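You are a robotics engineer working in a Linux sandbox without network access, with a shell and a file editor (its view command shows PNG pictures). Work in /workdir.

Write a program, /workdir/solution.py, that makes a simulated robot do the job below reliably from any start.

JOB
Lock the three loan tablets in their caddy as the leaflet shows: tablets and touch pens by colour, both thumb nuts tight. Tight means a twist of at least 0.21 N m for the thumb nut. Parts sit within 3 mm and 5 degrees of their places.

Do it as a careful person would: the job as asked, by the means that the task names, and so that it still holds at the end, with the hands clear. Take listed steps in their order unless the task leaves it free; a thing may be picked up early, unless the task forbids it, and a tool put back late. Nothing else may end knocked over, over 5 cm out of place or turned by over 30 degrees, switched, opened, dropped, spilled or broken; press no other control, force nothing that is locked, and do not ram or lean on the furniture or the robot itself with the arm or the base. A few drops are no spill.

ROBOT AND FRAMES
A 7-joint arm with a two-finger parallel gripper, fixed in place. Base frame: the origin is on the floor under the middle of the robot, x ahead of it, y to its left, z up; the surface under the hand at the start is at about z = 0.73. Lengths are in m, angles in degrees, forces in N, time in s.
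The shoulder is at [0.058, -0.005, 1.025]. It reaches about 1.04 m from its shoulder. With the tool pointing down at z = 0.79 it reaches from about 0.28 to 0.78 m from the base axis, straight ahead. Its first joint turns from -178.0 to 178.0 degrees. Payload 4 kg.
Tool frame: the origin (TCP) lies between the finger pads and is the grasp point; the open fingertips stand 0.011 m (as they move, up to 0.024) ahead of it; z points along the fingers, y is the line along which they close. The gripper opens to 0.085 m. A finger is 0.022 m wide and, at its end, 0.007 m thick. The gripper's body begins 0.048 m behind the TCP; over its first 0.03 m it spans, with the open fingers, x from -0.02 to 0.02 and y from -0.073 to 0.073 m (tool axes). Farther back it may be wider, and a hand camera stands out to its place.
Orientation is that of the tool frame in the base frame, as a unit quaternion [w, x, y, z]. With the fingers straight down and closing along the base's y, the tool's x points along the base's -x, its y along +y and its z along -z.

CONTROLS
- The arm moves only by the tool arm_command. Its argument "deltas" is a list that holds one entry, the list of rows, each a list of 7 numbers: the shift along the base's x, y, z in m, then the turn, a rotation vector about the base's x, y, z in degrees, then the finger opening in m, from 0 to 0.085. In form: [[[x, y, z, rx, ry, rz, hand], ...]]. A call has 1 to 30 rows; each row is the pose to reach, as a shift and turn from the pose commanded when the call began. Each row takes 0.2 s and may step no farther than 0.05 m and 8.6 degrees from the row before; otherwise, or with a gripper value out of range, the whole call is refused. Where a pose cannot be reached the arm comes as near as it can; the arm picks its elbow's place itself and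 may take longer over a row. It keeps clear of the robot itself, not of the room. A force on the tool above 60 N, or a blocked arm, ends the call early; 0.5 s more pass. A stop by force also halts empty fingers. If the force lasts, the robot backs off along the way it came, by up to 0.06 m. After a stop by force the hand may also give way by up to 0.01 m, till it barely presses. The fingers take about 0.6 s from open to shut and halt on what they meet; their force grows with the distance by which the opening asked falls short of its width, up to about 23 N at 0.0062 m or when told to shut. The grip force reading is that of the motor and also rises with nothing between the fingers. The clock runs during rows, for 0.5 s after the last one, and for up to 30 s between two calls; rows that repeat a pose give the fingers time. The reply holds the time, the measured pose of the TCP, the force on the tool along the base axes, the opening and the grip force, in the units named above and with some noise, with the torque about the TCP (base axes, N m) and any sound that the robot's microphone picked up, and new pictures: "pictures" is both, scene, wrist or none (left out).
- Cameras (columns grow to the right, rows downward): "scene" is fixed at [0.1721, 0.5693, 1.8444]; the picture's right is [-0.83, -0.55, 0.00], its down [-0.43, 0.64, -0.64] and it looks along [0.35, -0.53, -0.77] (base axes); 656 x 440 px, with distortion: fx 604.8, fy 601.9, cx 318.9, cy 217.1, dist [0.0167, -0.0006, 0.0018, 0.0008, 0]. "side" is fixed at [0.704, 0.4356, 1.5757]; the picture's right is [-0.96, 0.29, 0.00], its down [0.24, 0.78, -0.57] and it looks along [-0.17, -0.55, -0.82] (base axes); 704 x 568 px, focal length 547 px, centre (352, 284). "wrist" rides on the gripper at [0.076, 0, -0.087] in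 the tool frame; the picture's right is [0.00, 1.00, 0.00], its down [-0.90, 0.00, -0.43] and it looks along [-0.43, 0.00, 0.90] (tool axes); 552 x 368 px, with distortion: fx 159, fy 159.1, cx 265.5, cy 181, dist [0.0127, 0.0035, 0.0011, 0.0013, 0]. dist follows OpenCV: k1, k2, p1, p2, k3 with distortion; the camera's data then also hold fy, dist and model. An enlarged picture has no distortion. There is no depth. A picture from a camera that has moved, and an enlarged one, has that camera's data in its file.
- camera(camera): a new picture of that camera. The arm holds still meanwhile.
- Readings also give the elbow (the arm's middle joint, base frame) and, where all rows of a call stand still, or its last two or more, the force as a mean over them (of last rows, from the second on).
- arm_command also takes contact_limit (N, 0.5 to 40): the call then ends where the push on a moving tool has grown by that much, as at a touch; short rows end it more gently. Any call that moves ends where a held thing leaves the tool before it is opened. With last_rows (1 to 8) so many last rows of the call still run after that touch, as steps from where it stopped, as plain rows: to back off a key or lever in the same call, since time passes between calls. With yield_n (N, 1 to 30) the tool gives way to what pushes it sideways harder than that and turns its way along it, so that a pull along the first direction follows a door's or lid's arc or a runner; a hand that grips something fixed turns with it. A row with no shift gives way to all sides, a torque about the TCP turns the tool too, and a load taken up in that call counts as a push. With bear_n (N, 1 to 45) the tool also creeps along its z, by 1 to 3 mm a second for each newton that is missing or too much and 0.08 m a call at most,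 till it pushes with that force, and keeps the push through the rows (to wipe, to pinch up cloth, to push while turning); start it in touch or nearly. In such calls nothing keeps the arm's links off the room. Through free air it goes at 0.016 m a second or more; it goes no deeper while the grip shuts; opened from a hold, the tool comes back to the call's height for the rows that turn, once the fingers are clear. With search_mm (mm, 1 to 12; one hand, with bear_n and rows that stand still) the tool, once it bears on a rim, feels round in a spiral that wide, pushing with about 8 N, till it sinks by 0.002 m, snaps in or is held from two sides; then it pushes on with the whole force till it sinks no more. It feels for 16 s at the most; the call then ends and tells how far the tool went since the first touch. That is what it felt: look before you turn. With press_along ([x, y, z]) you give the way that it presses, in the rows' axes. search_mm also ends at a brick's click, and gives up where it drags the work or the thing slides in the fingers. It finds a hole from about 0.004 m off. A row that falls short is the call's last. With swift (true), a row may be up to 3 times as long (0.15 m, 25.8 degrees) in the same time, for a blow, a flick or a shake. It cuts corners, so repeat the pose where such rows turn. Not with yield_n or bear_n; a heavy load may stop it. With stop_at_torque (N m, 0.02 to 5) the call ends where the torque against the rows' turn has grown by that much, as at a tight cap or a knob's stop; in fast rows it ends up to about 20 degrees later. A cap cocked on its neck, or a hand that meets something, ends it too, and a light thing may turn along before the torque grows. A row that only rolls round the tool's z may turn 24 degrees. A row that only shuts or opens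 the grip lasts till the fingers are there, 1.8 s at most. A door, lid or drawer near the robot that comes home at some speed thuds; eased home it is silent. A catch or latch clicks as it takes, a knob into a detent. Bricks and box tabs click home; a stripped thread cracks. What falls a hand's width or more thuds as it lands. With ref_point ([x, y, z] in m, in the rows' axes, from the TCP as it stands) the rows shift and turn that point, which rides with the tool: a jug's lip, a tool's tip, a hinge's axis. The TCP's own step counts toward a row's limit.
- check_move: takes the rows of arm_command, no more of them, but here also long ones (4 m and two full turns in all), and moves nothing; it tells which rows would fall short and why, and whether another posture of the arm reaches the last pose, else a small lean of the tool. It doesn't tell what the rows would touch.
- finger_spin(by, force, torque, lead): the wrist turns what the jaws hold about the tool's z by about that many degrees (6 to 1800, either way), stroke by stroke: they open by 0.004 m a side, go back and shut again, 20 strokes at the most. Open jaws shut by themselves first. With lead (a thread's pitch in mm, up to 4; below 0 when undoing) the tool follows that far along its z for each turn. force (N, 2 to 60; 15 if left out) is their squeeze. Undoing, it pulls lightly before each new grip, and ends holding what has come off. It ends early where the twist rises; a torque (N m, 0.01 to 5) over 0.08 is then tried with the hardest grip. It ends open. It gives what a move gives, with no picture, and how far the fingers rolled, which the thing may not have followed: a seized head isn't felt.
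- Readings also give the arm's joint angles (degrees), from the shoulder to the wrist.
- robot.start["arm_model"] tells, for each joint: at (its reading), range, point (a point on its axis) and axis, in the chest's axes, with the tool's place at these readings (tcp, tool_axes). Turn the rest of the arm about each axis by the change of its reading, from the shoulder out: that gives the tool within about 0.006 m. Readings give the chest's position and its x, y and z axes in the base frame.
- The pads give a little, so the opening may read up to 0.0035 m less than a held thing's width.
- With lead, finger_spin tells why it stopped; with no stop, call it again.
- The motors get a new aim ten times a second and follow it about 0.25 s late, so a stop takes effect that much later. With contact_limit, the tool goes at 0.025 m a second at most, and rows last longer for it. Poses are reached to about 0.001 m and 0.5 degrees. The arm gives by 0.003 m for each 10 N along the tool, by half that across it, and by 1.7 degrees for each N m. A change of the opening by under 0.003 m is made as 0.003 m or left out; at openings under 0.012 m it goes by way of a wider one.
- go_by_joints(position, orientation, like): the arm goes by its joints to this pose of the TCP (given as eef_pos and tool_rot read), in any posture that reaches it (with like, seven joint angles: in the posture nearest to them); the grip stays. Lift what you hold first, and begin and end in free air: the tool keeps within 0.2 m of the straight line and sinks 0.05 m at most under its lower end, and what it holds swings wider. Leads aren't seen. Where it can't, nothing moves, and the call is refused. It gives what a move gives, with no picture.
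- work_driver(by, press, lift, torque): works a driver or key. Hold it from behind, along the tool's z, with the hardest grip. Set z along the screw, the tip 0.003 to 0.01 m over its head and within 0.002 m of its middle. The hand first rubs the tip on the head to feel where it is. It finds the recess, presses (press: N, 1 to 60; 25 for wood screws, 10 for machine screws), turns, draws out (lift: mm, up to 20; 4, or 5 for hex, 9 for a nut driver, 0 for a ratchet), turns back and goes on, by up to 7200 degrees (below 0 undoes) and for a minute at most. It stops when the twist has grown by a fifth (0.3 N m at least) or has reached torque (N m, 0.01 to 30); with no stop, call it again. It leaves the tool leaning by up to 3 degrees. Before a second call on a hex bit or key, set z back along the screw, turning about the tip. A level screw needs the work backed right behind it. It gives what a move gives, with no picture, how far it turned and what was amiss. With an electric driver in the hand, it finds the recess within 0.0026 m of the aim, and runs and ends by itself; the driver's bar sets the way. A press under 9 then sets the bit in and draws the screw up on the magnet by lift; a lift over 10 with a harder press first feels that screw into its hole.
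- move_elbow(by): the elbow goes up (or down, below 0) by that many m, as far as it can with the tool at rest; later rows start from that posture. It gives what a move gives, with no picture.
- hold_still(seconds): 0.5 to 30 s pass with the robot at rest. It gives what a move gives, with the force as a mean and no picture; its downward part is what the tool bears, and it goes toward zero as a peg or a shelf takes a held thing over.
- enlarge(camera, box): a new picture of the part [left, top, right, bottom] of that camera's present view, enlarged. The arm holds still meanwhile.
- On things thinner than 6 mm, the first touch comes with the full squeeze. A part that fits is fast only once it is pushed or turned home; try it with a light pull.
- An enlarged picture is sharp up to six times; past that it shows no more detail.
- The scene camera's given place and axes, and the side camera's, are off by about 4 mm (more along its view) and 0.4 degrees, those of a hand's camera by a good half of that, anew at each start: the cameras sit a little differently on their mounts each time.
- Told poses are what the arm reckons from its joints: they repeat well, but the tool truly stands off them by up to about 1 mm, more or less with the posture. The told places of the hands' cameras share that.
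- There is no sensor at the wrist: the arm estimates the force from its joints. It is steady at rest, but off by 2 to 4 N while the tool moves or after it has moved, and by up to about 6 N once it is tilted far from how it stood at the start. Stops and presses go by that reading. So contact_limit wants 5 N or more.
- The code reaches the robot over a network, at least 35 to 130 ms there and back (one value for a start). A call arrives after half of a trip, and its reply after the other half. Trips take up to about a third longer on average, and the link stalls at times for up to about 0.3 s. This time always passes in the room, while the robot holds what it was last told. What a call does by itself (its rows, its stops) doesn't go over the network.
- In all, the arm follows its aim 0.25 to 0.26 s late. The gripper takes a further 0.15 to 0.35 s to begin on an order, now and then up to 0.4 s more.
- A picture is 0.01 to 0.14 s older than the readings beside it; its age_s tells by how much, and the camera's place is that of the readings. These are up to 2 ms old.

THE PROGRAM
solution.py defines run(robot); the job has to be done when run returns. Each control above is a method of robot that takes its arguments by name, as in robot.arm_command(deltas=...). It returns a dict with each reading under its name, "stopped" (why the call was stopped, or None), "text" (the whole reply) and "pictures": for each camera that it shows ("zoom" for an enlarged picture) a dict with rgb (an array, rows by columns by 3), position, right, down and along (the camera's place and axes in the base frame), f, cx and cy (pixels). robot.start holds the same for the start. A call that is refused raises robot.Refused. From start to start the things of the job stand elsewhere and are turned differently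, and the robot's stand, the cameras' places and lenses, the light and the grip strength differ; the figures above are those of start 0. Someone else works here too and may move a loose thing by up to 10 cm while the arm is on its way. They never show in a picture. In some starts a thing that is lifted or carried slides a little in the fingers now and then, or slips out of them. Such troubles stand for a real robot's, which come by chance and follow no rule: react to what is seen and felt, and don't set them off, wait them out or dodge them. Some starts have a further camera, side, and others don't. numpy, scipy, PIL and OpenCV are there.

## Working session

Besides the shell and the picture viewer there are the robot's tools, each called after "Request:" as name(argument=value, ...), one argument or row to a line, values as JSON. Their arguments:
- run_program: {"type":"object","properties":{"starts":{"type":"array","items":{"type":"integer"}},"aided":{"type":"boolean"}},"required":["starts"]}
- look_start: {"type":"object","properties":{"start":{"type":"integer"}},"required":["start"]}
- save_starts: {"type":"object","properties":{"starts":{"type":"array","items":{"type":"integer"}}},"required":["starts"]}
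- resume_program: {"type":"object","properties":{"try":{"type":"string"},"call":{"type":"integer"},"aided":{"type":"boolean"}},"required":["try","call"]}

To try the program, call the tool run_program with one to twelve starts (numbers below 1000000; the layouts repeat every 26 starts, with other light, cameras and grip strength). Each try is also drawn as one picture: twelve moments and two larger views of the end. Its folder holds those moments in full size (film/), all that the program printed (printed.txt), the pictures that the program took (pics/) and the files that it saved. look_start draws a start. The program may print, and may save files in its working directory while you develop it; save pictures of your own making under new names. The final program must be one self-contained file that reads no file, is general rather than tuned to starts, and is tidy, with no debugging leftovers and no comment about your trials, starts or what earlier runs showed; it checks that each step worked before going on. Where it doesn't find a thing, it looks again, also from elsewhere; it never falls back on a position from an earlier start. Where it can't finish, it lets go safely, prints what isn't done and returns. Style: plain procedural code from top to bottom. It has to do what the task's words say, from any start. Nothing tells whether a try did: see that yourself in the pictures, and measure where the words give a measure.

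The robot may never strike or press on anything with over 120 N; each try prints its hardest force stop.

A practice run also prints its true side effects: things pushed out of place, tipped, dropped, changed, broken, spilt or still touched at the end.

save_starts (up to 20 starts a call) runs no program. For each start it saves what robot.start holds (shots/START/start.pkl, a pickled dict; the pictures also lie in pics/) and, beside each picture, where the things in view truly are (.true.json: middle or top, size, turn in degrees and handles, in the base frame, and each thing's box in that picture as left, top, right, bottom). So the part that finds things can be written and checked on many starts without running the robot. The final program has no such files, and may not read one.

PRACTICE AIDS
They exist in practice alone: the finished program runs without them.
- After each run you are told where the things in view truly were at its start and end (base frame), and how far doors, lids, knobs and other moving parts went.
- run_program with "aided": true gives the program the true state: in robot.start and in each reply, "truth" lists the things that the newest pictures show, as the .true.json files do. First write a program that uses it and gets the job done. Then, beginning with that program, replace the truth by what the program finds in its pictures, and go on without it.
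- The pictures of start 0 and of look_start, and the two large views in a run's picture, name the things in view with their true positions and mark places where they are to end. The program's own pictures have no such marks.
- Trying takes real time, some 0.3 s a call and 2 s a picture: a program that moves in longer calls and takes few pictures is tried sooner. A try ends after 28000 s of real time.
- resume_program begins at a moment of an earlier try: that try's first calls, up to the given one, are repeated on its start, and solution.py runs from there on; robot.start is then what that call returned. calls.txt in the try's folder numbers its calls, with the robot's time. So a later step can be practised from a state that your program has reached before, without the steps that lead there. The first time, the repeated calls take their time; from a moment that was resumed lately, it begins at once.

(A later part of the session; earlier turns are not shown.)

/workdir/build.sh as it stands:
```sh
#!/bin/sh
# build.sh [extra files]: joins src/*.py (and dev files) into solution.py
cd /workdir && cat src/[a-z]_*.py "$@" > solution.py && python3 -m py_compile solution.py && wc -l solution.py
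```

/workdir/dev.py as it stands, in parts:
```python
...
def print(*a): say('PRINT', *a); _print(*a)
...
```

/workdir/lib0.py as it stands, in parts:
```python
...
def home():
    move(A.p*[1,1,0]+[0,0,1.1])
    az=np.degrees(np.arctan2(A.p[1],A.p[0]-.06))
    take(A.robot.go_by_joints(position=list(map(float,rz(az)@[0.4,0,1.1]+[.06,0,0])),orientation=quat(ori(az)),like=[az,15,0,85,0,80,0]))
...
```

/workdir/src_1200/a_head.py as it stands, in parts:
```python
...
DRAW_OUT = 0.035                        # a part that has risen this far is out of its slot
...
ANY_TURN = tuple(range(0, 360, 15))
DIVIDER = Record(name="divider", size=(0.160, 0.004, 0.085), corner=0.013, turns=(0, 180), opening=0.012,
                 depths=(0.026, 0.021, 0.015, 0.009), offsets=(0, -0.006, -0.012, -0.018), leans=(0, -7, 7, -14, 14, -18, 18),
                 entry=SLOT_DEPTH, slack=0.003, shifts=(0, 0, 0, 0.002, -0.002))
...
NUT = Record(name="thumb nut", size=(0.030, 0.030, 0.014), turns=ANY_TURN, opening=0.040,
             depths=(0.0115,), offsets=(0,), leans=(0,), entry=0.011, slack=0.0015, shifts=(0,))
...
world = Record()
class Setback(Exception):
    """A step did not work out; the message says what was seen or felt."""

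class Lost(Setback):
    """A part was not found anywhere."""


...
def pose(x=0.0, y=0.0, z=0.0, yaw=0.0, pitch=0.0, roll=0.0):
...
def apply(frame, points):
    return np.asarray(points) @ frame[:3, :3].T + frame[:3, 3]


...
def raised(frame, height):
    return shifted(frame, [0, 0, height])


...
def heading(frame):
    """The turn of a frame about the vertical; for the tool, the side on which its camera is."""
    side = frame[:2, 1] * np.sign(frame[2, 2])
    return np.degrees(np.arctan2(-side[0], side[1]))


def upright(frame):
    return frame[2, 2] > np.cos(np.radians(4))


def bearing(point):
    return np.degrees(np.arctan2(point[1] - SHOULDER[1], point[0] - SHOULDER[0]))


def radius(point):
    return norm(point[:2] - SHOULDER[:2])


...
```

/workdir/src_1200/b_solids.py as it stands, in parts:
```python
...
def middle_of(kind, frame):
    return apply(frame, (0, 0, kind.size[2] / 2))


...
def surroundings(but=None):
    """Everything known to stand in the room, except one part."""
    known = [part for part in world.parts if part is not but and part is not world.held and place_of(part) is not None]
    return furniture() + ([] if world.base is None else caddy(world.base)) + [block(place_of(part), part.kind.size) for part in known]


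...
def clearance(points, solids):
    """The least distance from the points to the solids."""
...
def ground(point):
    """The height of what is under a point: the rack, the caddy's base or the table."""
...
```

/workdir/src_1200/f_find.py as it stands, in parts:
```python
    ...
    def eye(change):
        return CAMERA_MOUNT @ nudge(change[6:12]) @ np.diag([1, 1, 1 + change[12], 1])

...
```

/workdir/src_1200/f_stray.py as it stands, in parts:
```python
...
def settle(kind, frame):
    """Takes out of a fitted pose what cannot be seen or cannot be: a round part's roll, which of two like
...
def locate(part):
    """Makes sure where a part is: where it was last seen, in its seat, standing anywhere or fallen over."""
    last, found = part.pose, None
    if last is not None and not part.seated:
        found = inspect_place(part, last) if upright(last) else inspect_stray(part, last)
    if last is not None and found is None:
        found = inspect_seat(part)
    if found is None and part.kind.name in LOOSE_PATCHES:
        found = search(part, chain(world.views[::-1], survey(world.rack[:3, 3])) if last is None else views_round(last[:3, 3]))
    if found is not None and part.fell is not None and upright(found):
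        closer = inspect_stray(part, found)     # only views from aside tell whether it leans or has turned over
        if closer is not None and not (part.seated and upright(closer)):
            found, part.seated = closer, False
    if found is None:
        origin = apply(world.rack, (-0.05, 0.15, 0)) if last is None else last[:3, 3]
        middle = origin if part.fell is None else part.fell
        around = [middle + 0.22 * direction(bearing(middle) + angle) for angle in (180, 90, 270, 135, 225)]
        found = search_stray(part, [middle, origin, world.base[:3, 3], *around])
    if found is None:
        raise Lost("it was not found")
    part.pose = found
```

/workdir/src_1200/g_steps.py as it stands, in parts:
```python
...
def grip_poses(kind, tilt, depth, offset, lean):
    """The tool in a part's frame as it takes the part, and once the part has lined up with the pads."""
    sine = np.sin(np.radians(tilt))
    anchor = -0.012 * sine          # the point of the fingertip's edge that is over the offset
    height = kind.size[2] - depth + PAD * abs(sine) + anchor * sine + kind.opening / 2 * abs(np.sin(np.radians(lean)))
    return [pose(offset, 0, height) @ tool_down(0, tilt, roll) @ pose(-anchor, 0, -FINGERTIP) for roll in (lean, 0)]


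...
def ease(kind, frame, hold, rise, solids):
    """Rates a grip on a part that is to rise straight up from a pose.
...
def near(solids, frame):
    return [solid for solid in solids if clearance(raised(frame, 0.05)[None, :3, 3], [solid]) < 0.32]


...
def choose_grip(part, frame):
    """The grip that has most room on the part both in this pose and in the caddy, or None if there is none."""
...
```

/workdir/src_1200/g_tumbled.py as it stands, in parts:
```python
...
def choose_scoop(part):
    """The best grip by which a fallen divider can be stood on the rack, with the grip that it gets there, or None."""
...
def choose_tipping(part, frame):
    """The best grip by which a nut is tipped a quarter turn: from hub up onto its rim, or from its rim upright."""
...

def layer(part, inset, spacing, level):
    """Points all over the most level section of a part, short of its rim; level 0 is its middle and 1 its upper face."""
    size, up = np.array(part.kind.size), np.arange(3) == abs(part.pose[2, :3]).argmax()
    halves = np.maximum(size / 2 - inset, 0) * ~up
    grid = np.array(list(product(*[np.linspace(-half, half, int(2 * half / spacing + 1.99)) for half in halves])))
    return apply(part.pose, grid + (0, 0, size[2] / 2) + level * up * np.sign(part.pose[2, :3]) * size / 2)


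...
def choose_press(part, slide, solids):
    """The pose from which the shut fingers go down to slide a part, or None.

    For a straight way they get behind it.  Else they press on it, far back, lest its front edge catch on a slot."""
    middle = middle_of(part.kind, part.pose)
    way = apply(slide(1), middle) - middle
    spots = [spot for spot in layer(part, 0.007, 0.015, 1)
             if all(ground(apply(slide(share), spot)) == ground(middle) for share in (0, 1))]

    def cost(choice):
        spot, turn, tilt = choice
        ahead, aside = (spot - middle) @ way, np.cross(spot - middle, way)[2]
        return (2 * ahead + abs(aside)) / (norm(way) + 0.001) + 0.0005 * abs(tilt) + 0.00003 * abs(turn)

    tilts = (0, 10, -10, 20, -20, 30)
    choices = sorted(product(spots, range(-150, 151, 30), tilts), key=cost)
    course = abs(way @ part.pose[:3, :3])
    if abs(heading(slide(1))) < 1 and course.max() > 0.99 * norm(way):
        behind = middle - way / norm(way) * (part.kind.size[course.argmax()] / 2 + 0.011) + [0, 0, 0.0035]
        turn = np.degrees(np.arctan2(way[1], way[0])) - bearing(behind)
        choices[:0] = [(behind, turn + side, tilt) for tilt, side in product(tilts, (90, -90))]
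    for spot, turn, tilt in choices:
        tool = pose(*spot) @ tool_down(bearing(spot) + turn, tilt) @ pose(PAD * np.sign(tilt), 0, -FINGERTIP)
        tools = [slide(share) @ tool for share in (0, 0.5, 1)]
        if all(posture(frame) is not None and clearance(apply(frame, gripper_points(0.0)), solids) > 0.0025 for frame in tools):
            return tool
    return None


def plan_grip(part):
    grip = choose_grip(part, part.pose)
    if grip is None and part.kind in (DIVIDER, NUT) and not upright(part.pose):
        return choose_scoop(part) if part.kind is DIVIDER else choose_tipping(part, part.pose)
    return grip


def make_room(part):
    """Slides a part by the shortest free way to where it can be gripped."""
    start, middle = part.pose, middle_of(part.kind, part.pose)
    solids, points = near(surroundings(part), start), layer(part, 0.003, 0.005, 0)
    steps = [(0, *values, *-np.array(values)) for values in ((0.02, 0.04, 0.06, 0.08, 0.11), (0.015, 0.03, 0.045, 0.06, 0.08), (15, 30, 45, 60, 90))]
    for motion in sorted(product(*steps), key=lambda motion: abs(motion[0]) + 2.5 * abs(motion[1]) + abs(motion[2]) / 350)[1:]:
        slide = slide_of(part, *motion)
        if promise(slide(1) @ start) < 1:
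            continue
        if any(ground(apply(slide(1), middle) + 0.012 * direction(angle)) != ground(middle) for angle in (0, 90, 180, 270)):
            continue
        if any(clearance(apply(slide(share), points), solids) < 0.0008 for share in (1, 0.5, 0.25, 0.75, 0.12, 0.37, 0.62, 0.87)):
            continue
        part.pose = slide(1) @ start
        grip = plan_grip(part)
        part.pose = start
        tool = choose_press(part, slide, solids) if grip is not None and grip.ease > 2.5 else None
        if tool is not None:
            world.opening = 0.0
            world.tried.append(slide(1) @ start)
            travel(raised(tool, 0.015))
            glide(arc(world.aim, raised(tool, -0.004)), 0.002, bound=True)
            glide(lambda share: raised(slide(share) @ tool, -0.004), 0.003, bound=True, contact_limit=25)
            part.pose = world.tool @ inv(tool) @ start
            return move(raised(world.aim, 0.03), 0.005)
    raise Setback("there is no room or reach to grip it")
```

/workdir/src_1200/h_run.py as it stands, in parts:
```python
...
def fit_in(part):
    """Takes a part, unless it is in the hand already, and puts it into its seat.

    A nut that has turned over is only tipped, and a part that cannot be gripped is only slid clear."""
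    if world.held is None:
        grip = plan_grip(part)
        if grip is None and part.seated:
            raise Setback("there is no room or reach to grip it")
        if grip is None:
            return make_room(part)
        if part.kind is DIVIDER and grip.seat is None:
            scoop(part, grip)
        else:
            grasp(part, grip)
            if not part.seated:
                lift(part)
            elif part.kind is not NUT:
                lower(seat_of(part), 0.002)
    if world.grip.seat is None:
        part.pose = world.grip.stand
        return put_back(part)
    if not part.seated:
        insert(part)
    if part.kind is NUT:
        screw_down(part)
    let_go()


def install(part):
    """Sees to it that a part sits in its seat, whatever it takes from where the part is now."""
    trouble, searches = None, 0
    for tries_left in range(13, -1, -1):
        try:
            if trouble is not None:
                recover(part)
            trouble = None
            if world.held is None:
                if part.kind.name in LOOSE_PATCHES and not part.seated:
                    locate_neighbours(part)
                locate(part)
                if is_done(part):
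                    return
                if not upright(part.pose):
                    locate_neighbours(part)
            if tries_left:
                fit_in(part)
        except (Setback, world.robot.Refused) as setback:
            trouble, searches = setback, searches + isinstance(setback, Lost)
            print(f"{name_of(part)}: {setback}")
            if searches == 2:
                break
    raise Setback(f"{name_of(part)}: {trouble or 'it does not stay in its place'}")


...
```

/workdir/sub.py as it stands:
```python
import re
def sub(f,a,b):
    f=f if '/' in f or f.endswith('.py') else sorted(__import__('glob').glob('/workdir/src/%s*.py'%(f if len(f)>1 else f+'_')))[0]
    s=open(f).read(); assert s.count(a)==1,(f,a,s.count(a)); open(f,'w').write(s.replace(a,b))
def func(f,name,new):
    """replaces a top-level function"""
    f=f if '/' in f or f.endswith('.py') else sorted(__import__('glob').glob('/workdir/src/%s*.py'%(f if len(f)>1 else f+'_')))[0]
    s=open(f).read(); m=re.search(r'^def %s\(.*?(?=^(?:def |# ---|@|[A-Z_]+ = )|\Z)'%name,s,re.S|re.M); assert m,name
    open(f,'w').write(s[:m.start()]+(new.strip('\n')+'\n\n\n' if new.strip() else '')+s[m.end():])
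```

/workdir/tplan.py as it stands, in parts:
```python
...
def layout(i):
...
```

```bash
cd /workdir && cat cs.sh; grep -n "INSTALL" runs/060_start107/dev.txt | tail -3; sed -n '/INSTALL sleeve/,$p' runs/060_start107/dev.txt | cut -c1-210 | head -50; cat lv.py; cat tcov.py
```

```text
#!/bin/sh
# cs.sh RUN START FROM_T TO_T : compact story of a run
awk -v a=${3:-0} -v b=${4:-99999} '$1>=a && $1<=b' runs/0$1_start$2/dev.txt | grep -v "   v[0-9]* base\|spot \(sleeve\|thumb\|lock\)\|SLID #\|back to\|turned to\|wiggled\|held TRUE\|before release\|MOVE FAILED" | grep -v "v[0-9]* \(divider\|tablet\|touch pen\|sleeve\|lock bar\|thumb nut\) \[.*\] 0\.[0-5]" | sed 's/np.float64//g; s/0000000000[0-9]*//g; s/the commanded pose.*//; s/array//; s/  */ /g' | cut -c1-${5:-150}
195: 789.2 INSTALL tablet teal [0. 0.] call 309
198: 791.2 INSTALL tablet yellow [  0. -40.] call 312
201: 793.4 INSTALL sleeve None [  0. -88.] call 315
 793.4 INSTALL sleeve None [  0. -88.] call 315
 793.4    v0 spot sleeve [(0.76, [442, 294]), (0.4, [455, 428]), (0.33, [493, -272]), (0.33, [707, 384])]
 801.8    v70 sleeve [-1.6  1.8  0.   0. ] 0.85 TRUE [-0.  -0.1 -0.5] tilt 0
 801.8    v0 spot lock bar [(0.99, [459, 58]), (0.95, [459, 58]), (0.55, [481, 59]), (0.51, [329, 52])]
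 806.8    v71 lock bar [0.6 0.3 0.  0.3] 0.98 TRUE [-0.7 -0.7 -0.5] tilt 0
 806.8    v0 spot thumb nut [(0.95, [588, 129]), (0.47, [754, 274])]
 809.9    v72 thumb nut [-0.2  1.2  0.   0. ] 1.00 TRUE [-0.5  0.2 -0.5] tilt 0
 809.9    v0 spot thumb nut [(0.47, [754, 274])]
 814.7    v73 spot thumb nut []
 819.1    v74 spot thumb nut [(0.56, [766, -110])]
 824.0    v75 thumb nut [-2.8  3.   0.   0. ] 0.29 TRUE [-175.6  238.7   -0.5] tilt 0
 824.0    v75 thumb nut [2.7 2.1 0.  0. ] 0.37 TRUE [-188.1  239.7   -0.5] tilt 0
 824.0    v75 thumb nut [1.  1.7 0.  0. ] 0.25 TRUE [-184.4  235.1   -0.5] tilt 0
 824.0    v75 thumb nut [-1.7  0.1  0.   0. ] 0.25 TRUE [-176.7  234.6   -0.5] tilt 0
 824.0    v75 thumb nut [3.2 2.2 0.  0. ] 0.25 TRUE [-176.7  234.6   -0.5] tilt 0
 824.0    v75 thumb nut [ 0.7 -2.4  0.   0. ] 0.32 TRUE [-172.1  244.2   -0.5] tilt 0
 824.0    v75 thumb nut [ 1.8 -3.3  0.   0. ] 0.39 TRUE [-175.3  250.    -0.5] tilt 0
 824.0    v75 thumb nut [ 1.8 -2.2  0.   0. ] 0.28 TRUE [-180.2  250.9   -0.5] tilt 0
 824.0    v75 thumb nut [1.3 2.7 0.  0. ] 0.30 TRUE [-184.6  244.    -0.5] tilt 0
 824.0    v75 spot thumb nut []
 838.5    v76 spot thumb nut []
 849.9    v77 spot thumb nut []
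 854.4    v78 spot thumb nut [(0.95, [318, 69]), (0.0, [762, -99])]
 858.5    v79 thumb nut [-0.7 -0.   0.   0. ] 1.00 TRUE [-0.9  0.3 -0.5] tilt 0
 858.5    v78 spot sleeve [(0.31, [533, -317]), (0.3, [198, 180]), (0.29, [642, 164]), (0.28, [488, -272])]
 858.5    v77 spot sleeve [(0.53, [637, 13]), (0.43, [756, -169]), (0.37, [491, -297]), (0.44, [465, -66])]
 867.0    v80 sleeve [ 3.1 -3.5  0.   0. ] 0.17 TRUE [104.5 300.3  -0.5] tilt 0
 867.0    v80 sleeve [-1.  -1.4  0.   0. ] 0.15 TRUE [101.7 298.2  -0.5] tilt 0
 867.0    v80 sleeve [-0.6 -2.8  0.   0. ] 0.17 TRUE [103.4 294.6  -0.5] tilt 0
 867.0    v80 sleeve [-1.6 -0.6  0.   0. ] 0.19 TRUE [109.2 290.3  -0.5] tilt 0
 867.0    v80 sleeve [-4.1 -0.9  0.   0. ] 0.19 TRUE [116.7 292.7  -0.5] tilt 0
 867.0    v80 sleeve [-5.4 -0.4  0.   0. ] 0.22 TRUE [120.1 297.1  -0.5] tilt 0
 867.0    v80 sleeve [-1.6 -0.2  0.   0. ] 0.20 TRUE [114.3 301.8  -0.5] tilt 0
 867.0    v80 sleeve [ 0.1 -0.5  0.   0. ] 0.22 TRUE [107.6 304.2  -0.5] tilt 0
 867.0    v80 sleeve [0.5 1.9 0.  0. ] 0.22 TRUE [102.2 299.8  -0.5] tilt 0
 867.0    v80 spot sleeve []
 867.0    v76 spot sleeve [(0.42, [472, 294]), (0.39, [346, 544]), (0.33, [469, 721]), (0.33, [470, 670])]
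 867.0    v74 spot sleeve [(0.66, [744, 308]), (0.38, [620, 384]), (0.36, [494, -273]), (0.35, [761, -89])]
 877.1    v81 sleeve [0.8 1.8 0.  0. ] 0.74 TRUE [ 0.1  0.  -0.5] tilt 0
 877.1   grip (16, 0.022, 0, 0) 0 180 ease 4.0
 883.2    v82 sleeve [-0.1  0.4  0.   0. ] 0.76 TRUE [ 0.1 -0.4 -0.5] tilt 0
 889.9   taken gap 0.0172 hold [ 0.   0.  -0.3] F 25.6 call 347
 896.1    SOUND #349 ['heard: thud']
 896.1       SLID #349 sleeve ['lift', 'move', 'move'] z 956 TRUE [  50.7   11.1 -192. ] tilt 83 [-0.9, -0.5, -1.1] 0.0
 896.1    #349 arm_command ['heard: thud', 'stopped in row 13: the held thing left the tool; the commanded pose is now the measured one']
 896.1    MOVE FAILED the arm was stopped on its way (stopped in row 13: the held thing left the tool; the commanded pose is now the measured one) off [ 0.   0.1 -4.2] [ 0.1 -0.1 -0.1] q [28.6, 58.1, 5.0, 30.6,
 896.1 PRINT sleeve: the arm was stopped on its way (stopped in row 13: the held thing left the tool; the commanded pose is now the measured one)
 897.3       SLID #350 sleeve ['run', 'install', 'recover'] z 956 TRUE [  47.1   16.5 -196.5] tilt 90 [-1.1, -0.9, -1.1] 0.0
 911.3    v83 sleeve [ 3.8 -1.7  0.   0. ] 0.28 TRUE [ 43.3  18.3 -10.5] tilt 90
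 911.3    v83 sleeve [-1.2 -2.1  0.   0. ] 0.41 TRUE [ 41.4  18.7 -10.5] tilt 90
"""lv.py RUN view[,view..] [cols] [height] [nofit]: shows logged views with their best fit"""
from off import *
def logged(d):
    if not d.startswith('runs'): d=glob.glob('runs/%03d_start%s'%(int(d.split(':')[0]),d.split(':')[1] if ':' in d else '*'))[0]
    return pickle.load(open(d+'/log.pkl','rb'))
def restore(l):
    reset(); world.eye,world.gap,world.base,world.rack,world.table,world.hold=[l[k] for k in ('eye','gap','base','rack','table','hold')]
    for p,(ps,st) in zip(world.parts,l['parts']): p.pose,p.seated=ps,st
    world.held=None if l['held'] is None else world.parts[l['held']]
    return Record(light=cv2.GaussianBlur((l['rgb'].astype(np.float32)/255)**2.2,(0,0),.8),rgb=l['rgb'],lens=l['lens'],tool=l['tool'])
def show(l,n,fits=True):
    v=restore(l); im=cv2.resize(v.rgb[:,:,::-1],None,fx=2,fy=2,interpolation=cv2.INTER_CUBIC)
    if fits and l['fits']:
        s,o,f,e=l['fits'][0]; draw(v,o,f,col=(255,128,0),im=im)
        if e is not None:
            for q,m in zip(*e): cv2.circle(im,(int((2*q[0]+.5)*8),int((2*q[1]+.5)*8)),8,(0,255,0) if abs(m)<.0005 else (0,0,255),-1,cv2.LINE_AA,3)
    cv2.putText(im,'%s %s %s'%(n,l['tag'],'%.2f'%l['fits'][0][0] if l['fits'] else ''),(5,30),0,1,(0,255,255),2)
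    return im
if __name__=='__main__':
    ims=[]
    for spec in sys.argv[1].split('+'):
        r,ns=spec.split('/'); L=logged(r)
        for n in ns.split(','):
            for k in (range(int(n.split('-')[0]),int(n.split('-')[1])+1) if '-' in n else [int(n)]): ims.append(show(L[k],k,len(sys.argv)<5))
    tile(ims,'pics/t.png',int(sys.argv[2]) if len(sys.argv)>2 else 3,int(sys.argv[3]) if len(sys.argv)>3 else 400)
from tplan import *
import tplan
G=tplan.choose_grip.__globals__
for n in ('travel','glide','move'): G[n]=lambda *a,**k: None
def one(i):
    layout(i); rs=np.random.default_rng(i); out=[]
    for p in world.parts[:13]: p.seated=True; p.pose=world.base@p.seat
    part=world.parts[13]; home=part.pose.copy()
    for k in range(5):
        while True:
            share=rs.uniform(0,.7)*(k>2); xy=home[:2,3]*(1-share)+world.base[:2,3]*share+rs.normal(size=2)*.04
            part.pose=pose(*xy,.744,roll=180)
            if clearance(apply(part.pose,[(0,0,.007)]),surroundings(part))>.016: break
        t=time.time(); g=plan_grip(part); s='%d r%.2f '%(i,radius(part.pose[:3,3]))+str((apply(inv(world.rack),part.pose[:3,3])[:2]*1000).astype(int))
        if g is None:
            world.aim=world.tool=np.eye(4); cap={}
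            old=G['choose_press']
            def cp(part,slide,solids):
                r=old(part,slide,solids); cap['s']=slide; return r
            G['choose_press']=cp; st=part.pose
            try: make_room(part); part.pose=cap['s'](1)@st; s+=' slide %s'%((part.pose-st)[:2,3]*1000).astype(int); g=plan_grip(part)
            except Setback: s+=' NOROOM'
            G['choose_press']=old
        if g is not None:
            s+=' tip %s %.1f'%(g.choice[0],g.ease); part.pose=g.stand; g=plan_grip(part)
            s+=' then %s'%(None if g is None else (g.choice[0],round(float(g.ease),1)),)
        out.append(s+' %.0fs'%(time.time()-t))
    return '\n'.join(out)
if __name__=='__main__':
    with Pool(2) as P:
        for o in P.imap(one,[int(a) for a in sys.argv[1:]] or range(26)): print(o,flush=True)
```

```bash
cd /workdir && cat tplan.py; grep -n "stray sleeve" runs/060_start107/dev.txt | tail -3 | cut -c1-200;  grep -n "stray sleeve" runs/055_start7/dev.txt | tail -3 | cut -c1-200; cat xfall.py; cat src/d_models.py | head -90
```

```text
from off import *
import json
from multiprocessing import Pool
def layout(i):
    T={}
    for f in glob.glob(f'shots/{i}/pics/*.true.json'):
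        for t in json.load(open(f))['things']: T[(t['name'],tuple(t['centre']))]=t
    T=list(T.values()); reset(); g,tb,tr=truth_frames(T)
    if len(g('loan tablet'))!=3: print(i,'tablets',len(g('loan tablet')))
    world.base,world.rack=tb,tr
    for p,r in zip(parts_of(DIVIDER),RACK_DIVIDERS): p.pose=tr@pose(0,r,RACK_FLOOR)
    for p in parts_of(TABLET): p.pose=tr@pose(0,dict(pink=.0325,yellow=0,teal=-.0325)[p.colour],RACK_FLOOR)
    for p in parts_of(PEN): p.pose=tr@pose(*RACK_PENS[dict(yellow=0,pink=1,teal=2)[p.colour]],RACK_FLOOR)
    for k,n in ((SLEEVE,'spacer sleeve'),(BAR,'lock bar'),(NUT,'thumb nut')):
        for p,t in zip(parts_of(k),g(n)): p.pose=pose(*t['centre'][:2],.73,t['yaw'])
def one(i):
    layout(i); out='%2d '%i; t=time.time()
    for p in world.parts:
        if p.pose is None: out+=' ??'; continue
        try:
            gr=choose_grip(p,p.pose); c=gr.choice
            out+=' %s%d,%d,%d%s:%.1f'%(p.kind.name[0] if p.kind not in (PEN,NUT) else p.kind.name[6].upper(),c[0],c[1]*1000,c[2]*1000,',L%d'%c[3] if c[3] else '',gr.ease)
        except AttributeError as e: out+=' FAIL('+p.kind.name+')'
        p.seated=True
    return out+' %.0fs'%(time.time()-t)
if __name__=='__main__':
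    with Pool(4) as P:
        for o in P.map(one,[int(a) for a in sys.argv[1:]] or range(26)): print(o)
1066:1655.8    v147 stray sleeve [186.5 110.9   8.1] axis [-55.8  13.2  -0.6] 0.90 0.78 TRUE [ 0.6 -0.4  0.7] tilt 90
1143:1707.4    v151 stray sleeve [186.6 110.9   8.4] axis [-55.8  13.2  -0.7] 0.94 0.81 TRUE [ 0.9 -0.3  0.7] tilt 90
1221:1759.0    v155 stray sleeve [186.6 111.    7.8] axis [-55.7  13.3  -0.1] 0.97 0.83 TRUE [ 0.3 -0.2  0.7] tilt 90
1630:1866.3    v177 stray sleeve [  65.2 -459.2    9. ] axis [-57.2  -1.9   1.6] 0.83 0.83 TRUE [ 1.2  0.6 -0.1] tilt 90
1835:1920.2    v181 stray sleeve [  65.  -459.1    8.7] axis [-57.3  -1.8   1.4] 0.94 0.94 TRUE [ 0.8  0.7 -0.4] tilt 90
2041:1974.1    v185 stray sleeve [  65.3 -459.1    8.3] axis [-57.3  -1.9   1.3] 0.97 0.97 TRUE [ 0.5  0.6 -0. ] tilt 90


# ---- practice only: opens the fingers during a carry
PLAN = {'divider': (0.5, 2.5, 7), 'tablet': (0, 0, 0), 'touch pen': (0.6, 2.5, 16), 'sleeve': (0.5, 2.5, 16), 'lock bar': (0.8, 2.5, 16), 'thumb nut': (0.6, 2.5, 16)}
FALL = Record(when=None, done=set(), rng=None)
def _arm(r, part, g):
    if FALL.rng is None: FALL.rng = np.random.default_rng(int(np.sum(world.robot.start['pictures']['wrist']['rgb'][::7, ::7].astype(int))))
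    chance, a, b = PLAN[part.kind.name]
    FALL.when = None
    if id(part) not in FALL.done and not part.seated and FALL.rng.random() < chance: FALL.when = world.clock + FALL.rng.uniform(a, b); FALL.t0 = world.clock
    FALL.done.add(id(part))
spy('grasp', _arm)
_send = send
def send(poses, bound=False, **options):
    part = world.held
    if part is None or part.seated or FALL.when is None or world.clock + 0.2 * len(poses) < FALL.when or options: return _send(poses, bound, **options)
    k = max(0, int((FALL.when - world.clock) / 0.2)); FALL.when = None
    poses = list(poses)[:k + 4]
    rows = [[*(f - world.aim)[:3, 3], *turn_between(world.aim, f), part.kind.size[1] + 0.004 if i >= min(k, len(poses) - 2) else 0.0] for i, f in enumerate(poses)]
    note(world.robot.arm_command(deltas=[np.array(rows).tolist()])); world.aim = world.tool
    _send([world.aim] * 5)
    _print('FALL', name_of(part), 'idx', [p is part for p in world.parts].index(True), 'call', world.robot.n, 't %.1f' % (world.clock - FALL.t0))
    say('FALL', name_of(part), 'call', world.robot.n, apply(inv(world.rack), world.tool[:3, 3]) * 1000)
    return 'the held thing left the tool'
# ----------------------------------------------------------------------------- what things look like

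BASE_PATCHES = [((colour,), (PEN_HOLES, row, BASE_HEIGHT), 0.024, 0.024) for colour, row in COLOUR_ROWS.items()]
RACK_PATCHES = [(tuple(COLOUR_ROWS), (0, row, RACK_FLOOR + TABLET.size[2]), *TABLET.size[:2]) for row in RACK_TABLETS]
LOOSE_PATCHES = {SLEEVE.name: [(("dark",), (0, 0, SLEEVE.size[2]), 0.016, 0.016)],
                 BAR.name: [(("red",), (0, 0, BAR.size[2]), *BAR.size[:2])],
                 NUT.name: [(("yellow",), (0, 0, NUT.size[2]), 0.028, 0.028)]}


def base_outline():
    """The base's rim, its coloured rings and those of its slots and holes that are still empty."""
    outlines = [strip(-0.014, 0, 0, 0.264, 0.208, "grey")]
    outlines += [circle(PEN_HOLES, row, 0, 0.024, colour) for colour, row in COLOUR_ROWS.items()]
    for part in world.parts:
        x, y = part.seat[:2, 3]
        if part.kind is PEN and not part.seated:
            outlines.append(circle(x, y, 0, 0.010, "dark"))
        elif part.kind in PLATES and not part.seated:
            play = 0.0007 if part.kind is DIVIDER else 0.0016
            outlines.append(strip(x, y, 0, part.kind.size[0] + play, part.kind.size[1] + play, "dark"))
    return np.vstack(outlines)


def plate_end(kind, tone, camera, end):
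    """The line at which a rounded end of an upright plate turns out of sight, and the slant of the view there."""
    (length, width, height), corner = kind.size, kind.corner
    aside, above = length / 2 - corner - end * camera[0], camera[2] - height + corner
    slant = np.arctan2(aside, above) + np.arcsin(corner / np.hypot(aside, above))
    x, z = end * (length / 2 - corner + corner * np.cos(slant)), height - corner + corner * np.sin(slant)
    return line((x, -0.3 * end * width, z), (x, 0.3 * end * width, z), tone, width / 20), slant


def plate_outline(kind, tone, camera):
    """The top edge of an upright plate.  A divider's rounded ends count too; a tablet's are too shiny."""
    length, width, height = kind.size
    top = strip(0, 0, height, length - 2 * DIVIDER.corner, width, tone)
    ends = [plate_end(kind, tone, camera, end) for end in (-1, 1) if kind is DIVIDER]
    return np.vstack([top[abs(top[:, 3]) > 0.5], *(edge for edge, slant in ends if slant > -0.02)])


def sleeve_flanks(camera):
    """The sides and the near half of the foot of a sleeve that is seen from aside."""
    width, _, height = SLEEVE.size
    foot = circle(0, 0, 0, width, "dark")
    facing = ((camera - foot[:, :3]) * foot[:, 6:9]).sum(1) > 0
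    flanks = foot[facing != np.roll(facing, 1)]
    flanks[:, 3:6] = 0, 0, 1
    count = int(np.ceil(norm(camera[:2]) / (camera[2] - height) * height / 0.0015))
    return [foot[facing], *(placed(pose(z=level), flanks) for level in np.linspace(0, height, min(count, 16) + 2)[1:-1])]


def part_outline(kind, colour, camera, on_post=False):
    """The edges of a part that stand out, for a camera at this place in the part's frame."""
    length, width, height = kind.size
    if kind in PLATES:
        return plate_outline(kind, colour or "light", camera)
    if kind is PEN:
        rim, more = circle(0, 0, height - 0.0008, width, colour), []
    elif kind is SLEEVE:
        rim, more = circle(0, 0, height, width, "dark"), [circle(0, 0, height, 0.0087, "dark")[::2], *sleeve_flanks(camera)]
    elif kind is NUT:
        rim, more = circle(0, 0, height, 0.0295, "yellow"), [circle(0, 0, height, 0.0085, "dark")]
    else:
        rim, more = strip(0, 0, height, length, width, "red"), [circle(row, 0, height, 0.009, "dark") for row in POST_ROWS]
    sight = camera - rim[:, :3]
    return np.vstack([rim[(sight * rim[:, 6:9]).sum(1) < 0.02 * sight[:, 2]], *([] if on_post else more)])


def rack_outline(camera):
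    """The rack's rim and the top edges of the dividers in it."""
    frames = [pose(0, row, RACK_FLOOR) for row in RACK_DIVIDERS]
    tops = [placed(frame, part_outline(DIVIDER, None, apply(inv(frame), camera))) for frame in frames]
    return np.vstack([strip(0, (RACK_LEFT - 0.05) / 2, RACK_TOP, -2 * RACK_NEAR, RACK_LEFT + 0.05, "wood"), *tops])


def finger_outline():
    """The grey flanks of the shut fingers and the dark seam between them, in the tool's frame."""
    rear, tip, inner, outer = -0.0139, 0.0207, 0.0008, 0.00565
    lines = [line((tip, -0.0005, 0), (tip, 0.0005, 0), "dark", 0.00016)]
    for side in (-1, 1):
        for start, end, spacing in (((rear + 0.001, inner), (tip - 0.002, inner), 0.002),
                                    ((rear + 0.02, outer), (rear + 0.001, outer), 0.002),
                                    ((rear, 0.005), (rear, 0.0015), 0.0006)):
            lines.append(line(*[(x, side * y, 0) for x, y in (start, end)[::side]], "light", spacing))
    return placed(pose(PAD, pitch=-90), np.vstack(lines))
```

```bash
cd /workdir && cat > tcov3.py <<'E'
"""lying sleeves / pens: python3 tcov3.py sleeve|pen [layouts]"""
from tplan import *
import tplan
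G=tplan.choose_grip.__globals__
for n in ('travel','glide','move'): G[n]=lambda *a,**k: None
KIND=sys.argv[1]
def one(i):
    layout(i); rs=np.random.default_rng(i); out=[]
    for k in range(4):
        layout(i)
        idx={'sleeve':10+k%2,'pen':7+k%3}[KIND]
        for p in world.parts[:idx]: p.seated=True; p.pose=world.base@p.seat
        part=world.parts[idx]; home=part.pose.copy(); kind=part.kind
        while True:
            share=rs.uniform(0,.8)*(k>1); xy=home[:2,3]*(1-share)+world.base[:2,3]*share+rs.normal(size=2)*(.04 if KIND=='sleeve' else .06)
            z=ground([*xy,0])
            part.pose=settle(kind,pose(*xy,z+kind.size[0]/2,rs.uniform(0,360),90)@pose(z=-kind.size[2]/2))
            line_=apply(part.pose,[(0,0,h) for h in np.linspace(0,kind.size[2],12)])
            if clearance(line_,surroundings(part))>kind.size[0]/2-.0003: break
        t=time.time(); g=plan_grip(part); m=middle_of(kind,part.pose)
        s='%d r%.2f '%(i,radius(m))+str((apply(inv(world.rack),m)*1000).astype(int))+' ax%d'%(heading(inv(world.rack)@part.pose))
        for n in range(4):
            if g is not None and g.seat is not None: break
            if g is not None:
                s+=' carry %s'%(g.choice,); part.pose=g.stand; g=plan_grip(part); continue
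            world.aim=world.tool=np.eye(4); cap={}
            old=G['choose_press']
            def cp(part,slide,solids):
                r=old(part,slide,solids); cap['s']=slide; return r
            G['choose_press']=cp; st=part.pose
            try: make_room(part); part.pose=cap['s'](1)@st; s+=' slide %s %d'%(((middle_of(kind,part.pose)-middle_of(kind,st))[:2]*1000).astype(int),heading(cap['s'](1))); part.pose=settle(kind,part.pose); g=plan_grip(part)
            except Setback: s+=' NOROOM'; break
            finally: G['choose_press']=old
        if g is not None: s+=' OK %d %.1f'%(g.choice[0],g.ease)
        out.append(s+' %.0fs'%(time.time()-t))
    return '\n'.join(out)
if __name__=='__main__':
    with Pool(2) as P:
        for o in P.imap(one,[int(a) for a in sys.argv[2:]] or range(26)): print(o,flush=True)
E
export OMP_NUM_THREADS=1 OPENBLAS_NUM_THREADS=1; time timeout 560 python3 tcov3.py sleeve > /tmp/s0.txt; wc -l /tmp/s0.txt; grep -c OK /tmp/s0.txt; grep -c slide /tmp/s0.txt; grep -v OK /tmp/s0.txt
```

```text
104 /tmp/s0.txt
98
29
3 r0.88 [272 103   9] ax-173 NOROOM 32s
4 r0.49 [ -55 -232   35] ax48 NOROOM 16s
6 r0.60 [  49 -250   35] ax-48 NOROOM 10s
11 r0.42 [-139 -304   35] ax174 NOROOM 3s
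18 r0.90 [266 151   9] ax-107 NOROOM 37s
20 r0.63 [  33 -253   35] ax32 NOROOM 9s
real	1m23.236s
user	2m41.444s
sys	0m0.234s
```

```bash
cd /workdir && export OMP_NUM_THREADS=1 OPENBLAS_NUM_THREADS=1; time timeout 560 python3 tcov3.py pen > /tmp/p0.txt; wc -l /tmp/p0.txt; grep -c OK /tmp/p0.txt; grep -c slide /tmp/p0.txt; grep -v OK /tmp/p0.txt; echo; grep slide /tmp/p0.txt | grep OK | head -30
```

```text
104 /tmp/p0.txt
85
41
1 r0.73 [187 243   4] ax14 NOROOM 11s
2 r0.79 [133 184   4] ax19 NOROOM 4s
2 r0.80 [128 223   4] ax164 NOROOM 16s
3 r0.70 [92 83 31] ax57 NOROOM 43s
3 r0.63 [  81 -168    4] ax-61 NOROOM 38s
5 r0.85 [163 220   4] ax84 NOROOM 12s
5 r0.88 [201 216   4] ax-56 NOROOM 18s
6 r0.80 [154 221   4] ax-53 NOROOM 17s
10 r0.63 [ -40 -166    4] ax8 NOROOM 3s
12 r0.80 [161 201   4] ax67 NOROOM 13s
13 r0.88 [148 246   4] ax147 NOROOM 22s
15 r0.66 [112 118  31] ax16 NOROOM 25s
15 r0.66 [107  75  31] ax-19 NOROOM 31s
16 r0.83 [114 244   4] ax-3 NOROOM 4s
16 r0.80 [153 125   4] ax82 NOROOM 7s
18 r0.76 [101 227   4] ax1 NOROOM 3s
20 r0.84 [160 201   4] ax97 NOROOM 13s
24 r0.67 [ 26 132  31] ax110 NOROOM 46s
25 r0.83 [181 190   4] ax-29 NOROOM 12s

0 r0.66 [ 57 242   4] ax5 slide [-109  -11] 90 OK 45 3.4 7s
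0 r0.60 [ 29 167   4] ax0 slide [-111   58] -59 OK -65 3.4 5s
0 r0.59 [  36 -109    4] ax-6 slide [-59   7] 0 OK 65 3.4 0s
1 r0.70 [158 223   4] ax68 slide [ 27 -53] 90 OK -65 3.9 12s
2 r0.82 [148 217   4] ax146 slide [ 49 -33] 14 OK -55 3.2 2s
2 r0.63 [ 72 -83   4] ax157 slide [ -5 -13] 0 OK -65 3.7 1s
4 r0.72 [ 95 114  31] ax133 slide [-87  27] 0 OK 55 2.8 9s
5 r0.57 [-43  -6  31] ax21 slide [ 11 -27] -45 OK 55 3.3 9s
5 r0.69 [ 82 -44  31] ax23 slide [-5 13] -59 OK -65 2.9 1s
7 r0.66 [-35 143  31] ax-48 slide [-44 -57] -59 OK 65 3.3 31s
7 r0.67 [-51 206   4] ax27 slide [ -47 -100] 15 OK 65 3.4 2s
7 r0.76 [80 87 31] ax10 slide [-111  -56] 59 OK 65 3.1 19s
8 r0.73 [ 130 -109    4] ax80 slide [-14   2] 14 OK 65 2.9 2s
9 r0.69 [53 82 31] ax23 slide [ -69 -117] -45 OK 65 3.2 32s
9 r0.68 [63 -4 31] ax-4 slide [ -2 -29] -29 OK -65 3.0 2s
10 r0.72 [-21 275   4] ax-78 slide [-33  22] 0 OK -65 3.6 0s
10 r0.69 [25 26 31] ax44 slide [  0 -79] -90 OK 65 3.3 33s
11 r0.64 [ 14 100  31] ax6 slide [-44  40] 59 OK 65 3.1 33s
11 r0.80 [167 151   4] ax-144 slide [ 7 23] 0 OK -65 4.0 1s
11 r0.67 [108 -79   4] ax14 slide [-106  -27] 14 OK 65 3.1 1s
12 r0.69 [ 73 150  31] ax163 slide [-85  -5] 0 OK -65 3.8 6s
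13 r0.67 [-119  261    4] ax94 slide [  1 -19] 29 OK -65 3.4 2s
13 r0.66 [ 50 -93   4] ax-2 slide [-39   1] -45 OK 65 3.2 2s
14 r0.79 [179 206   4] ax-102 slide [48 10] -14 OK -65 3.7 4s
15 r0.71 [166 168   4] ax-56 slide [-22  33] -29 OK -65 2.8 1s
16 r0.70 [54 92 31] ax107 slide [-100   51] 0 OK -55 3.3 32s
17 r0.70 [61 67 31] ax30 slide [-72 -94] -90 OK -65 3.2 36s
17 r0.65 [35  4 31] ax59 slide [-20 -34] -90 OK 65 3.2 28s
18 r0.88 [246 176   4] ax125 slide [-29   4] 29 OK -55 3.8 5s
18 r0.65 [  8 154  31] ax-44 slide [-30  19] 90 OK -65 3.1 21s
real	6m14.004s
user	12m8.213s
sys	0m0.279s
```

```bash
cd /workdir && python3 - <<'E'
import glob,re
tot=0
for d in sorted(glob.glob('runs/0[2-6]*_start*')):
    try: L=open(d+'/dev.txt').read().split('\n')
    except: continue
    if any('FALL' in l or 'DROP' in l for l in L): continue
    if 'RESUMES' in open(d+'/solution.py').read(): continue
    n=sum(' taken gap' in l for l in L); tot+=n
    part=None;tk=None;ev=[]
    for i,l in enumerate(L):
        if 'INSTALL' in l: part=' '.join(l.split()[2:4])
        if ' taken gap' in l: tk=float(l.split()[0])
        if 'arm_command' in l and 'left the tool' in l:
            s=[x for x in L[max(0,i-3):i+1] if 'SLID' in x]
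            ev.append('%s +%.1fs %s'%(part,float(l.split()[0])-(tk or 0),re.sub(r' +',' ',s[-1].split(None,4)[-1])[:95] if s else ''))
    if ev: print(d[5:],n,*ev,sep=' | ')
print(tot)
E
```

```text
022_start3 | 3 | divider None +1.6s 
029_start18 | 2 | divider None +5.8s ['install', 'lift', 'move'] z 971 TRUE [ -0.3 -3.1 -153.9] tilt 0 [2.4, -0.2, -0.1] 0.0
029_start20 | 17 | lock bar +2.0s bar ['install', 'lift', 'move'] z 776 TRUE [ 0.6 -0. -20.5] tilt 0 [0.7, 0.2, -1.2] 0.0
029_start7 | 20 | thumb nut +63.2s 
033_start30 | 15 | divider None +5.3s ['install', 'lift', 'move'] z 914 TRUE [ 0.6 18.1 -77.2] tilt 19 [2.8, -0.8, 1.7] 0.0
033_start42 | 18 | sleeve None +8.8s ['insert', 'travel', 'move'] z 959 TRUE [ 44.4 31.5 -191.9] tilt 5 [0.5, -0.6, 0.6] 0.0
033_start45 | 18 | lock bar +2.9s bar ['install', 'lift', 'move'] z 791 TRUE [ 0.7 -0.5 -35.4] tilt 0 [1.7, 0.0, 1.7] 0.0
035_start22 | 7 | divider None +39.0s  | divider None +40.5s 
035_start3 | 7 | tablet pink +2.9s ['install', 'lift', 'move'] z 902 TRUE [ 3.5 -1.8 -34.4] tilt 0 [-0.2, 0.0, -2.2] 0.0
038_start0 | 4 | divider None +5.6s ['install', 'lift', 'move'] z 896 TRUE [ -1.8 59.4 -77.5] tilt 86 [-0.3, -0.2, -2.1] 0.0
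039_start73 | 8 | touch pen +11.3s 
039_start77 | 5 | divider None +2.7s  | divider None +16.7s 
051_start9 | 1 | None +5.7s nut ['lift', 'move', 'move'] z 907 TRUE [ -48.7 -37.4 -150.7] tilt 180 [0.9, 1.2, -1.5] 0.0
056_start65 | 17 | lock bar +1.7s bar ['install', 'fit_in', 'lift'] z 773 TRUE [ -1.4 0.6 -15.8] tilt 0 [4.2, 0.8, -1.8] 0.0
056_start75 | 17 | thumb nut +5.3s nut ['lift', 'move', 'move'] z 869 TRUE [ -0.4 -0.1 -113.6] tilt 0 [0.5, 0.5, -0.8] 0.0 | thumb nut +10.0s nut ['travel', 'move', 'move'] z 948 TRUE [ -17.7 24.2 -179.4] tilt 0 [-0.8, 0.9, -0.3] 0.0 | thumb nut +5.3s nut ['lift', 'move', 'move'] z 869 TRUE [ -27. 73.7 -103.4] tilt 77 [0.4, 0.5, -0.6] 0.0
056_start92 | 16 | thumb nut +6.1s nut ['lift', 'move', 'move'] z 921 TRUE [ 26.5 102.4 -164.4] tilt 180 [0.6, 1.1, -2.4] 0.0
056_start99 | 17 | lock bar +6.4s bar ['lift', 'move', 'move'] z 944 TRUE [ -0.2 0.5 -183.3] tilt 0 [1.0, 1.2, -1.0] 0.0
060_start104 | 18 | divider None +4.9s ['lift', 'move', 'move'] z 897 TRUE [ 0.9 -1.2 -74.4] tilt 0 [1.5, 0.1, 0.3] 0.0 | lock bar +6.4s bar ['lift', 'move', 'move'] z 944 TRUE [ -1.4 10.8 -183.1] tilt 0 [-1.0, -0.1, 1.6] 0.0 | thumb nut +9.3s nut ['travel', 'move', 'move'] z 946 TRUE [ 73.7 -16.5 -181.3] tilt 80 [-2.0, -0.4, 0.9] 0.0
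060_start107 | 11 | sleeve None +6.2s ['lift', 'move', 'move'] z 956 TRUE [ 50.7 11.1 -192. ] tilt 83 [-0.9, -0.5, -1.1] 0.0
060_start114 | 16 | sleeve None +11.0s ['travel', 'move', 'move'] z 958 TRUE [ 8.9 9.1 -200.9] tilt 90 [1.1, 0.8, 0.1] 0.0
060_start115 | 17 | tablet teal +2.7s ['install', 'fit_in', 'lift'] z 900 TRUE [ -0.4 -0.5 -34.7] tilt 0 [1.4, 0.5, -1.7] 0.0 | lock bar +5.9s bar ['lift', 'move', 'move'] z 918 TRUE [ -3.4 5. -162.9] tilt 0 [0.1, -0.3, -2.8] 0.0
960
```

```bash
cd /workdir && python3 - <<'E'
from sub import *
sub('g_tumbled','''def layer(part''','''def choose_carry(part):
    """The best grip by which a round part that has fallen can be taken as it lies and laid down in the open, or None."""
    kind, frame = part.kind, part.pose
    width, _, height = kind.size
    lying, everything = frame[2, 2] > -0.7, surroundings(part)
    under = pose(width / 2, 0, height / 2, pitch=-90) if lying else pose(z=height, roll=180)      # the middle of its present underside
    places = [apply(world.rack, (x, y, 0)) for x, y in product((-0.18, -0.21, -0.24), np.arange(-0.25, 0.21, 0.05))]
    place = max(places, key=lambda place: min(clearance(raised(pose(*place), 0.01)[None, :3, 3], everything), 0.1) + 0.2 * min(radius(place), 0.5))
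    stands = [pose(*place[:2], world.table, bearing(place) + turn) @ inv(under) for turn in (0, 180, 90, 270)]
    stands = [stand for stand in stands if (choose_tipping if kind is NUT else choose_grip)(part, stand)]
    at_start, at_stand = near(everything, frame), near(everything, pose(*place))

    def cost(choice):
        _, tilt, offset, lean = choice
        return 0.02 * abs(tilt) + 30 * abs(offset) + 0.05 * abs(lean)

    best = None
    for choice in sorted(product((0, 180) if lying else ANY_TURN, range(-45, 46, 15), height * np.linspace(-0.3, 0.3, 5) * lying,
                                 np.linspace(-900, 900, 5) * width), key=cost):
        if best is not None and best.rating > 4 - cost(choice):
            break
        turn, tilt, offset, lean = choice
        hold = under @ pose(yaw=turn) @ grip_poses(kind, tilt, height - 0.0007 - 0.007 * abs(np.sin(np.radians(lean))), offset, lean)[0]
        start = ease(kind, frame, hold, DRAW_OUT, at_start)
        for stand in stands if start > 0.1 else []:
            least = min(start, ease(kind, stand, hold, DRAW_OUT, at_stand))
            if least > 0.1 and (best is None or least - cost(choice) > best.rating):
                best = Record(rating=least - cost(choice), ease=least, choice=(tilt, 0.02, 0, 0), start=0, seat=None, stand=stand, taking=hold, hold=hold)
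    return best


def layer(part''')
func('g_tumbled','plan_grip','''
def plan_grip(part):
    """A grip that takes a part to its seat, or else one that leaves it where it can be taken there; or None."""
    grip = choose_grip(part, part.pose)
    if grip is not None or part.pose[2, 2] > 0.7 and part.kind is not DIVIDER or upright(part.pose):
        return grip
    if part.kind in (DIVIDER, NUT):
        grip = choose_scoop(part) if part.kind is DIVIDER else choose_tipping(part, part.pose)
    return choose_carry(part) if grip is None and part.kind.turns is ANY_TURN else grip
''')
E
export OMP_NUM_THREADS=1 OPENBLAS_NUM_THREADS=1; time timeout 560 python3 tcov3.py sleeve > /tmp/s1.txt; wc -l /tmp/s1.txt; grep -c OK /tmp/s1.txt; grep -c slide /tmp/s1.txt; grep -c carry /tmp/s1.txt;  grep -v OK /tmp/s1.txt; grep slide /tmp/s1.txt
```

```text
104 /tmp/s1.txt
101
5
31
3 r0.88 [272 103   9] ax-173 NOROOM 335s
11 r0.42 [-139 -304   35] ax174 NOROOM 16s
18 r0.90 [266 151   9] ax-107 NOROOM 458s
0 r0.73 [148 216   9] ax-97 slide [ 2 19] 0 carry (-15, 0.02, 0, 0) OK 45 3.5 3s
4 r0.45 [ -94 -209    9] ax-14 slide [-38  10] 0 OK -65 3.2 3s
10 r0.55 [-130   89    9] ax-101 slide [ 21 -33] 0 carry (-30, 0.02, 0, 0) OK 65 3.5 6s
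23 r0.86 [241 186   9] ax125 slide [ 11 -16] 15 carry (30, 0.02, 0, 0) OK -65 3.4 9s
25 r0.65 [  50 -182    9] ax-159 slide [18  7] 0 carry (0, 0.02, 0, 0) OK 55 3.5 2s
real	8m30.138s
user	14m19.361s
sys	0m0.363s
```

```bash
cd /workdir && python3 - <<'E'
from sub import *
sub('g_tumbled','''        part.pose = slide(1) @ start
        grip = plan_grip(part)
        part.pose = start
        tool = choose_press(part, slide, solids) if grip is not None and grip.ease > 2.5 else None
        if tool is not None:
''','''        tool = choose_press(part, slide, solids)
        part.pose = slide(1) @ start
        grip = None if tool is None else plan_grip(part)
        part.pose = start
        if grip is not None and grip.ease > 2.5:
''')
sub('g_tumbled','tilts = (0, 10, -10, 20, -20, 30)','tilts = (0, 10, -10, 20, -20, 30, 40, 50)')
E
export OMP_NUM_THREADS=1 OPENBLAS_NUM_THREADS=1; time timeout 280 python3 tcov3.py sleeve 3 11 18 23 > /tmp/s1.txt; cat /tmp/s1.txt;  time timeout 290 python3 tcov3.py pen > /tmp/p1.txt; wc -l /tmp/p1.txt; grep -c OK /tmp/p1.txt; grep -c slide /tmp/p1.txt; grep -c carry /tmp/p1.txt;  grep -v OK /tmp/p1.txt; grep slide /tmp/p1.txt
```

```text
3 r0.42 [-266   97    9] ax-150 OK -65 3.2 0s
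3 r0.88 [272 103   9] ax-173 NOROOM 74s
3 r0.42 [-137 -102    9] ax-15 OK -65 3.2 0s
3 r0.69 [96 37 36] ax105 OK 65 1.7 0s
11 r0.29 [-261 -241    9] ax46 carry (0, 0.02, 0, 0) OK -65 3.4 1s
11 r0.50 [-237  183    9] ax-175 OK -65 3.5 0s
11 r0.42 [-139 -304   35] ax174 NOROOM 14s
11 r0.43 [-159  -26    9] ax-71 OK -65 3.3 0s
18 r0.73 [107  62  36] ax74 OK -65 1.6 0s
18 r0.90 [266 151   9] ax-107 slide [-3 49] 0 carry (30, 0.02, 0, 0) OK 45 3.5 27s
18 r0.69 [  57 -184    9] ax-85 carry (45, 0.02, 0, 0) OK 45 3.7 1s
18 r0.76 [148 -80   9] ax1 OK -65 4.0 0s
23 r0.43 [-233  125    9] ax40 OK -65 3.2 0s
23 r0.86 [241 186   9] ax125 slide [ 11 -16] 15 carry (30, 0.02, 0, 0) OK -65 3.4 12s
23 r0.45 [-171   80    9] ax140 OK 45 3.4 0s
23 r0.63 [ 81 -69   9] ax4 carry (15, 0.02, 0, 0) OK 55 3.3 1s
12 /tmp/p1.txt
11
5
8
2 r0.80 [128 223   4] ax164 NOROOM 54s
0 r0.66 [ 57 242   4] ax5 slide [-1 14] 0 carry (45, 0.02, 0, 0) OK 45 3.4 7s
0 r0.60 [ 29 167   4] ax0 slide [-20  14] 0 carry (-30, 0.02, 0, 0) OK 45 3.4 7s
1 r0.73 [187 243   4] ax14 slide [  3 -14] 0 carry (15, 0.02, 0, 0) OK 55 3.5 6s
2 r0.79 [133 184   4] ax19 slide [75 27] 0 carry (30, 0.02, 0, 0) OK -45 3.3 10s
2 r0.82 [148 217   4] ax146 slide [0 0] 14 carry (30, 0.02, 0, 0) OK -65 3.4 7s
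real	1m15.200s
user	2m11.086s
sys	0m0.180s

real	4m50.017s
user	0m0.541s
sys	0m0.132s
```

```bash
cd /workdir && python3 - <<'E'
from sub import *
sub('g_tumbled','''    at_start, at_stand = near(everything, frame), near(everything, pose(*place))
''','''    if not stands:
        return None
    at_start, at_stand = near(everything, frame), near(everything, pose(*place))
''')
sub('a_head','''class Lost(Setback):
    """A part was not found anywhere."""''','''class DeadEnd(Setback):
    """A part was not found anywhere, or no way to get at it."""''')
sub('f_stray','raise Lost(','raise DeadEnd(')
sub('g_tumbled','raise Setback("there is no room or reach to grip it")','raise DeadEnd("there is no room or reach to grip it")')
sub('h_run','raise Setback("there is no room or reach to grip it")','raise DeadEnd("there is no room or reach to grip it")')
sub('h_run','''    trouble, searches = None, 0''','''    trouble, dead_ends = None, 0''')
sub('h_run','''trouble, searches = setback, searches + isinstance(setback, Lost)''','''trouble, dead_ends = setback, dead_ends + isinstance(setback, DeadEnd)''')
sub('h_run','if searches == 2','if dead_ends == 2')
sub('h_run','''    A nut that has turned over is only tipped, and a part that cannot be gripped is only slid clear."""''','''    A part that cannot be taken there as it lies is only tipped, carried into the open or slid clear."""''')
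E
sh build.sh dev.py; export OMP_NUM_THREADS=1 OPENBLAS_NUM_THREADS=1; (nohup python3 tcov3.py pen > /tmp/p1.txt 2>&1 &)
```

```text
2033 solution.py
```

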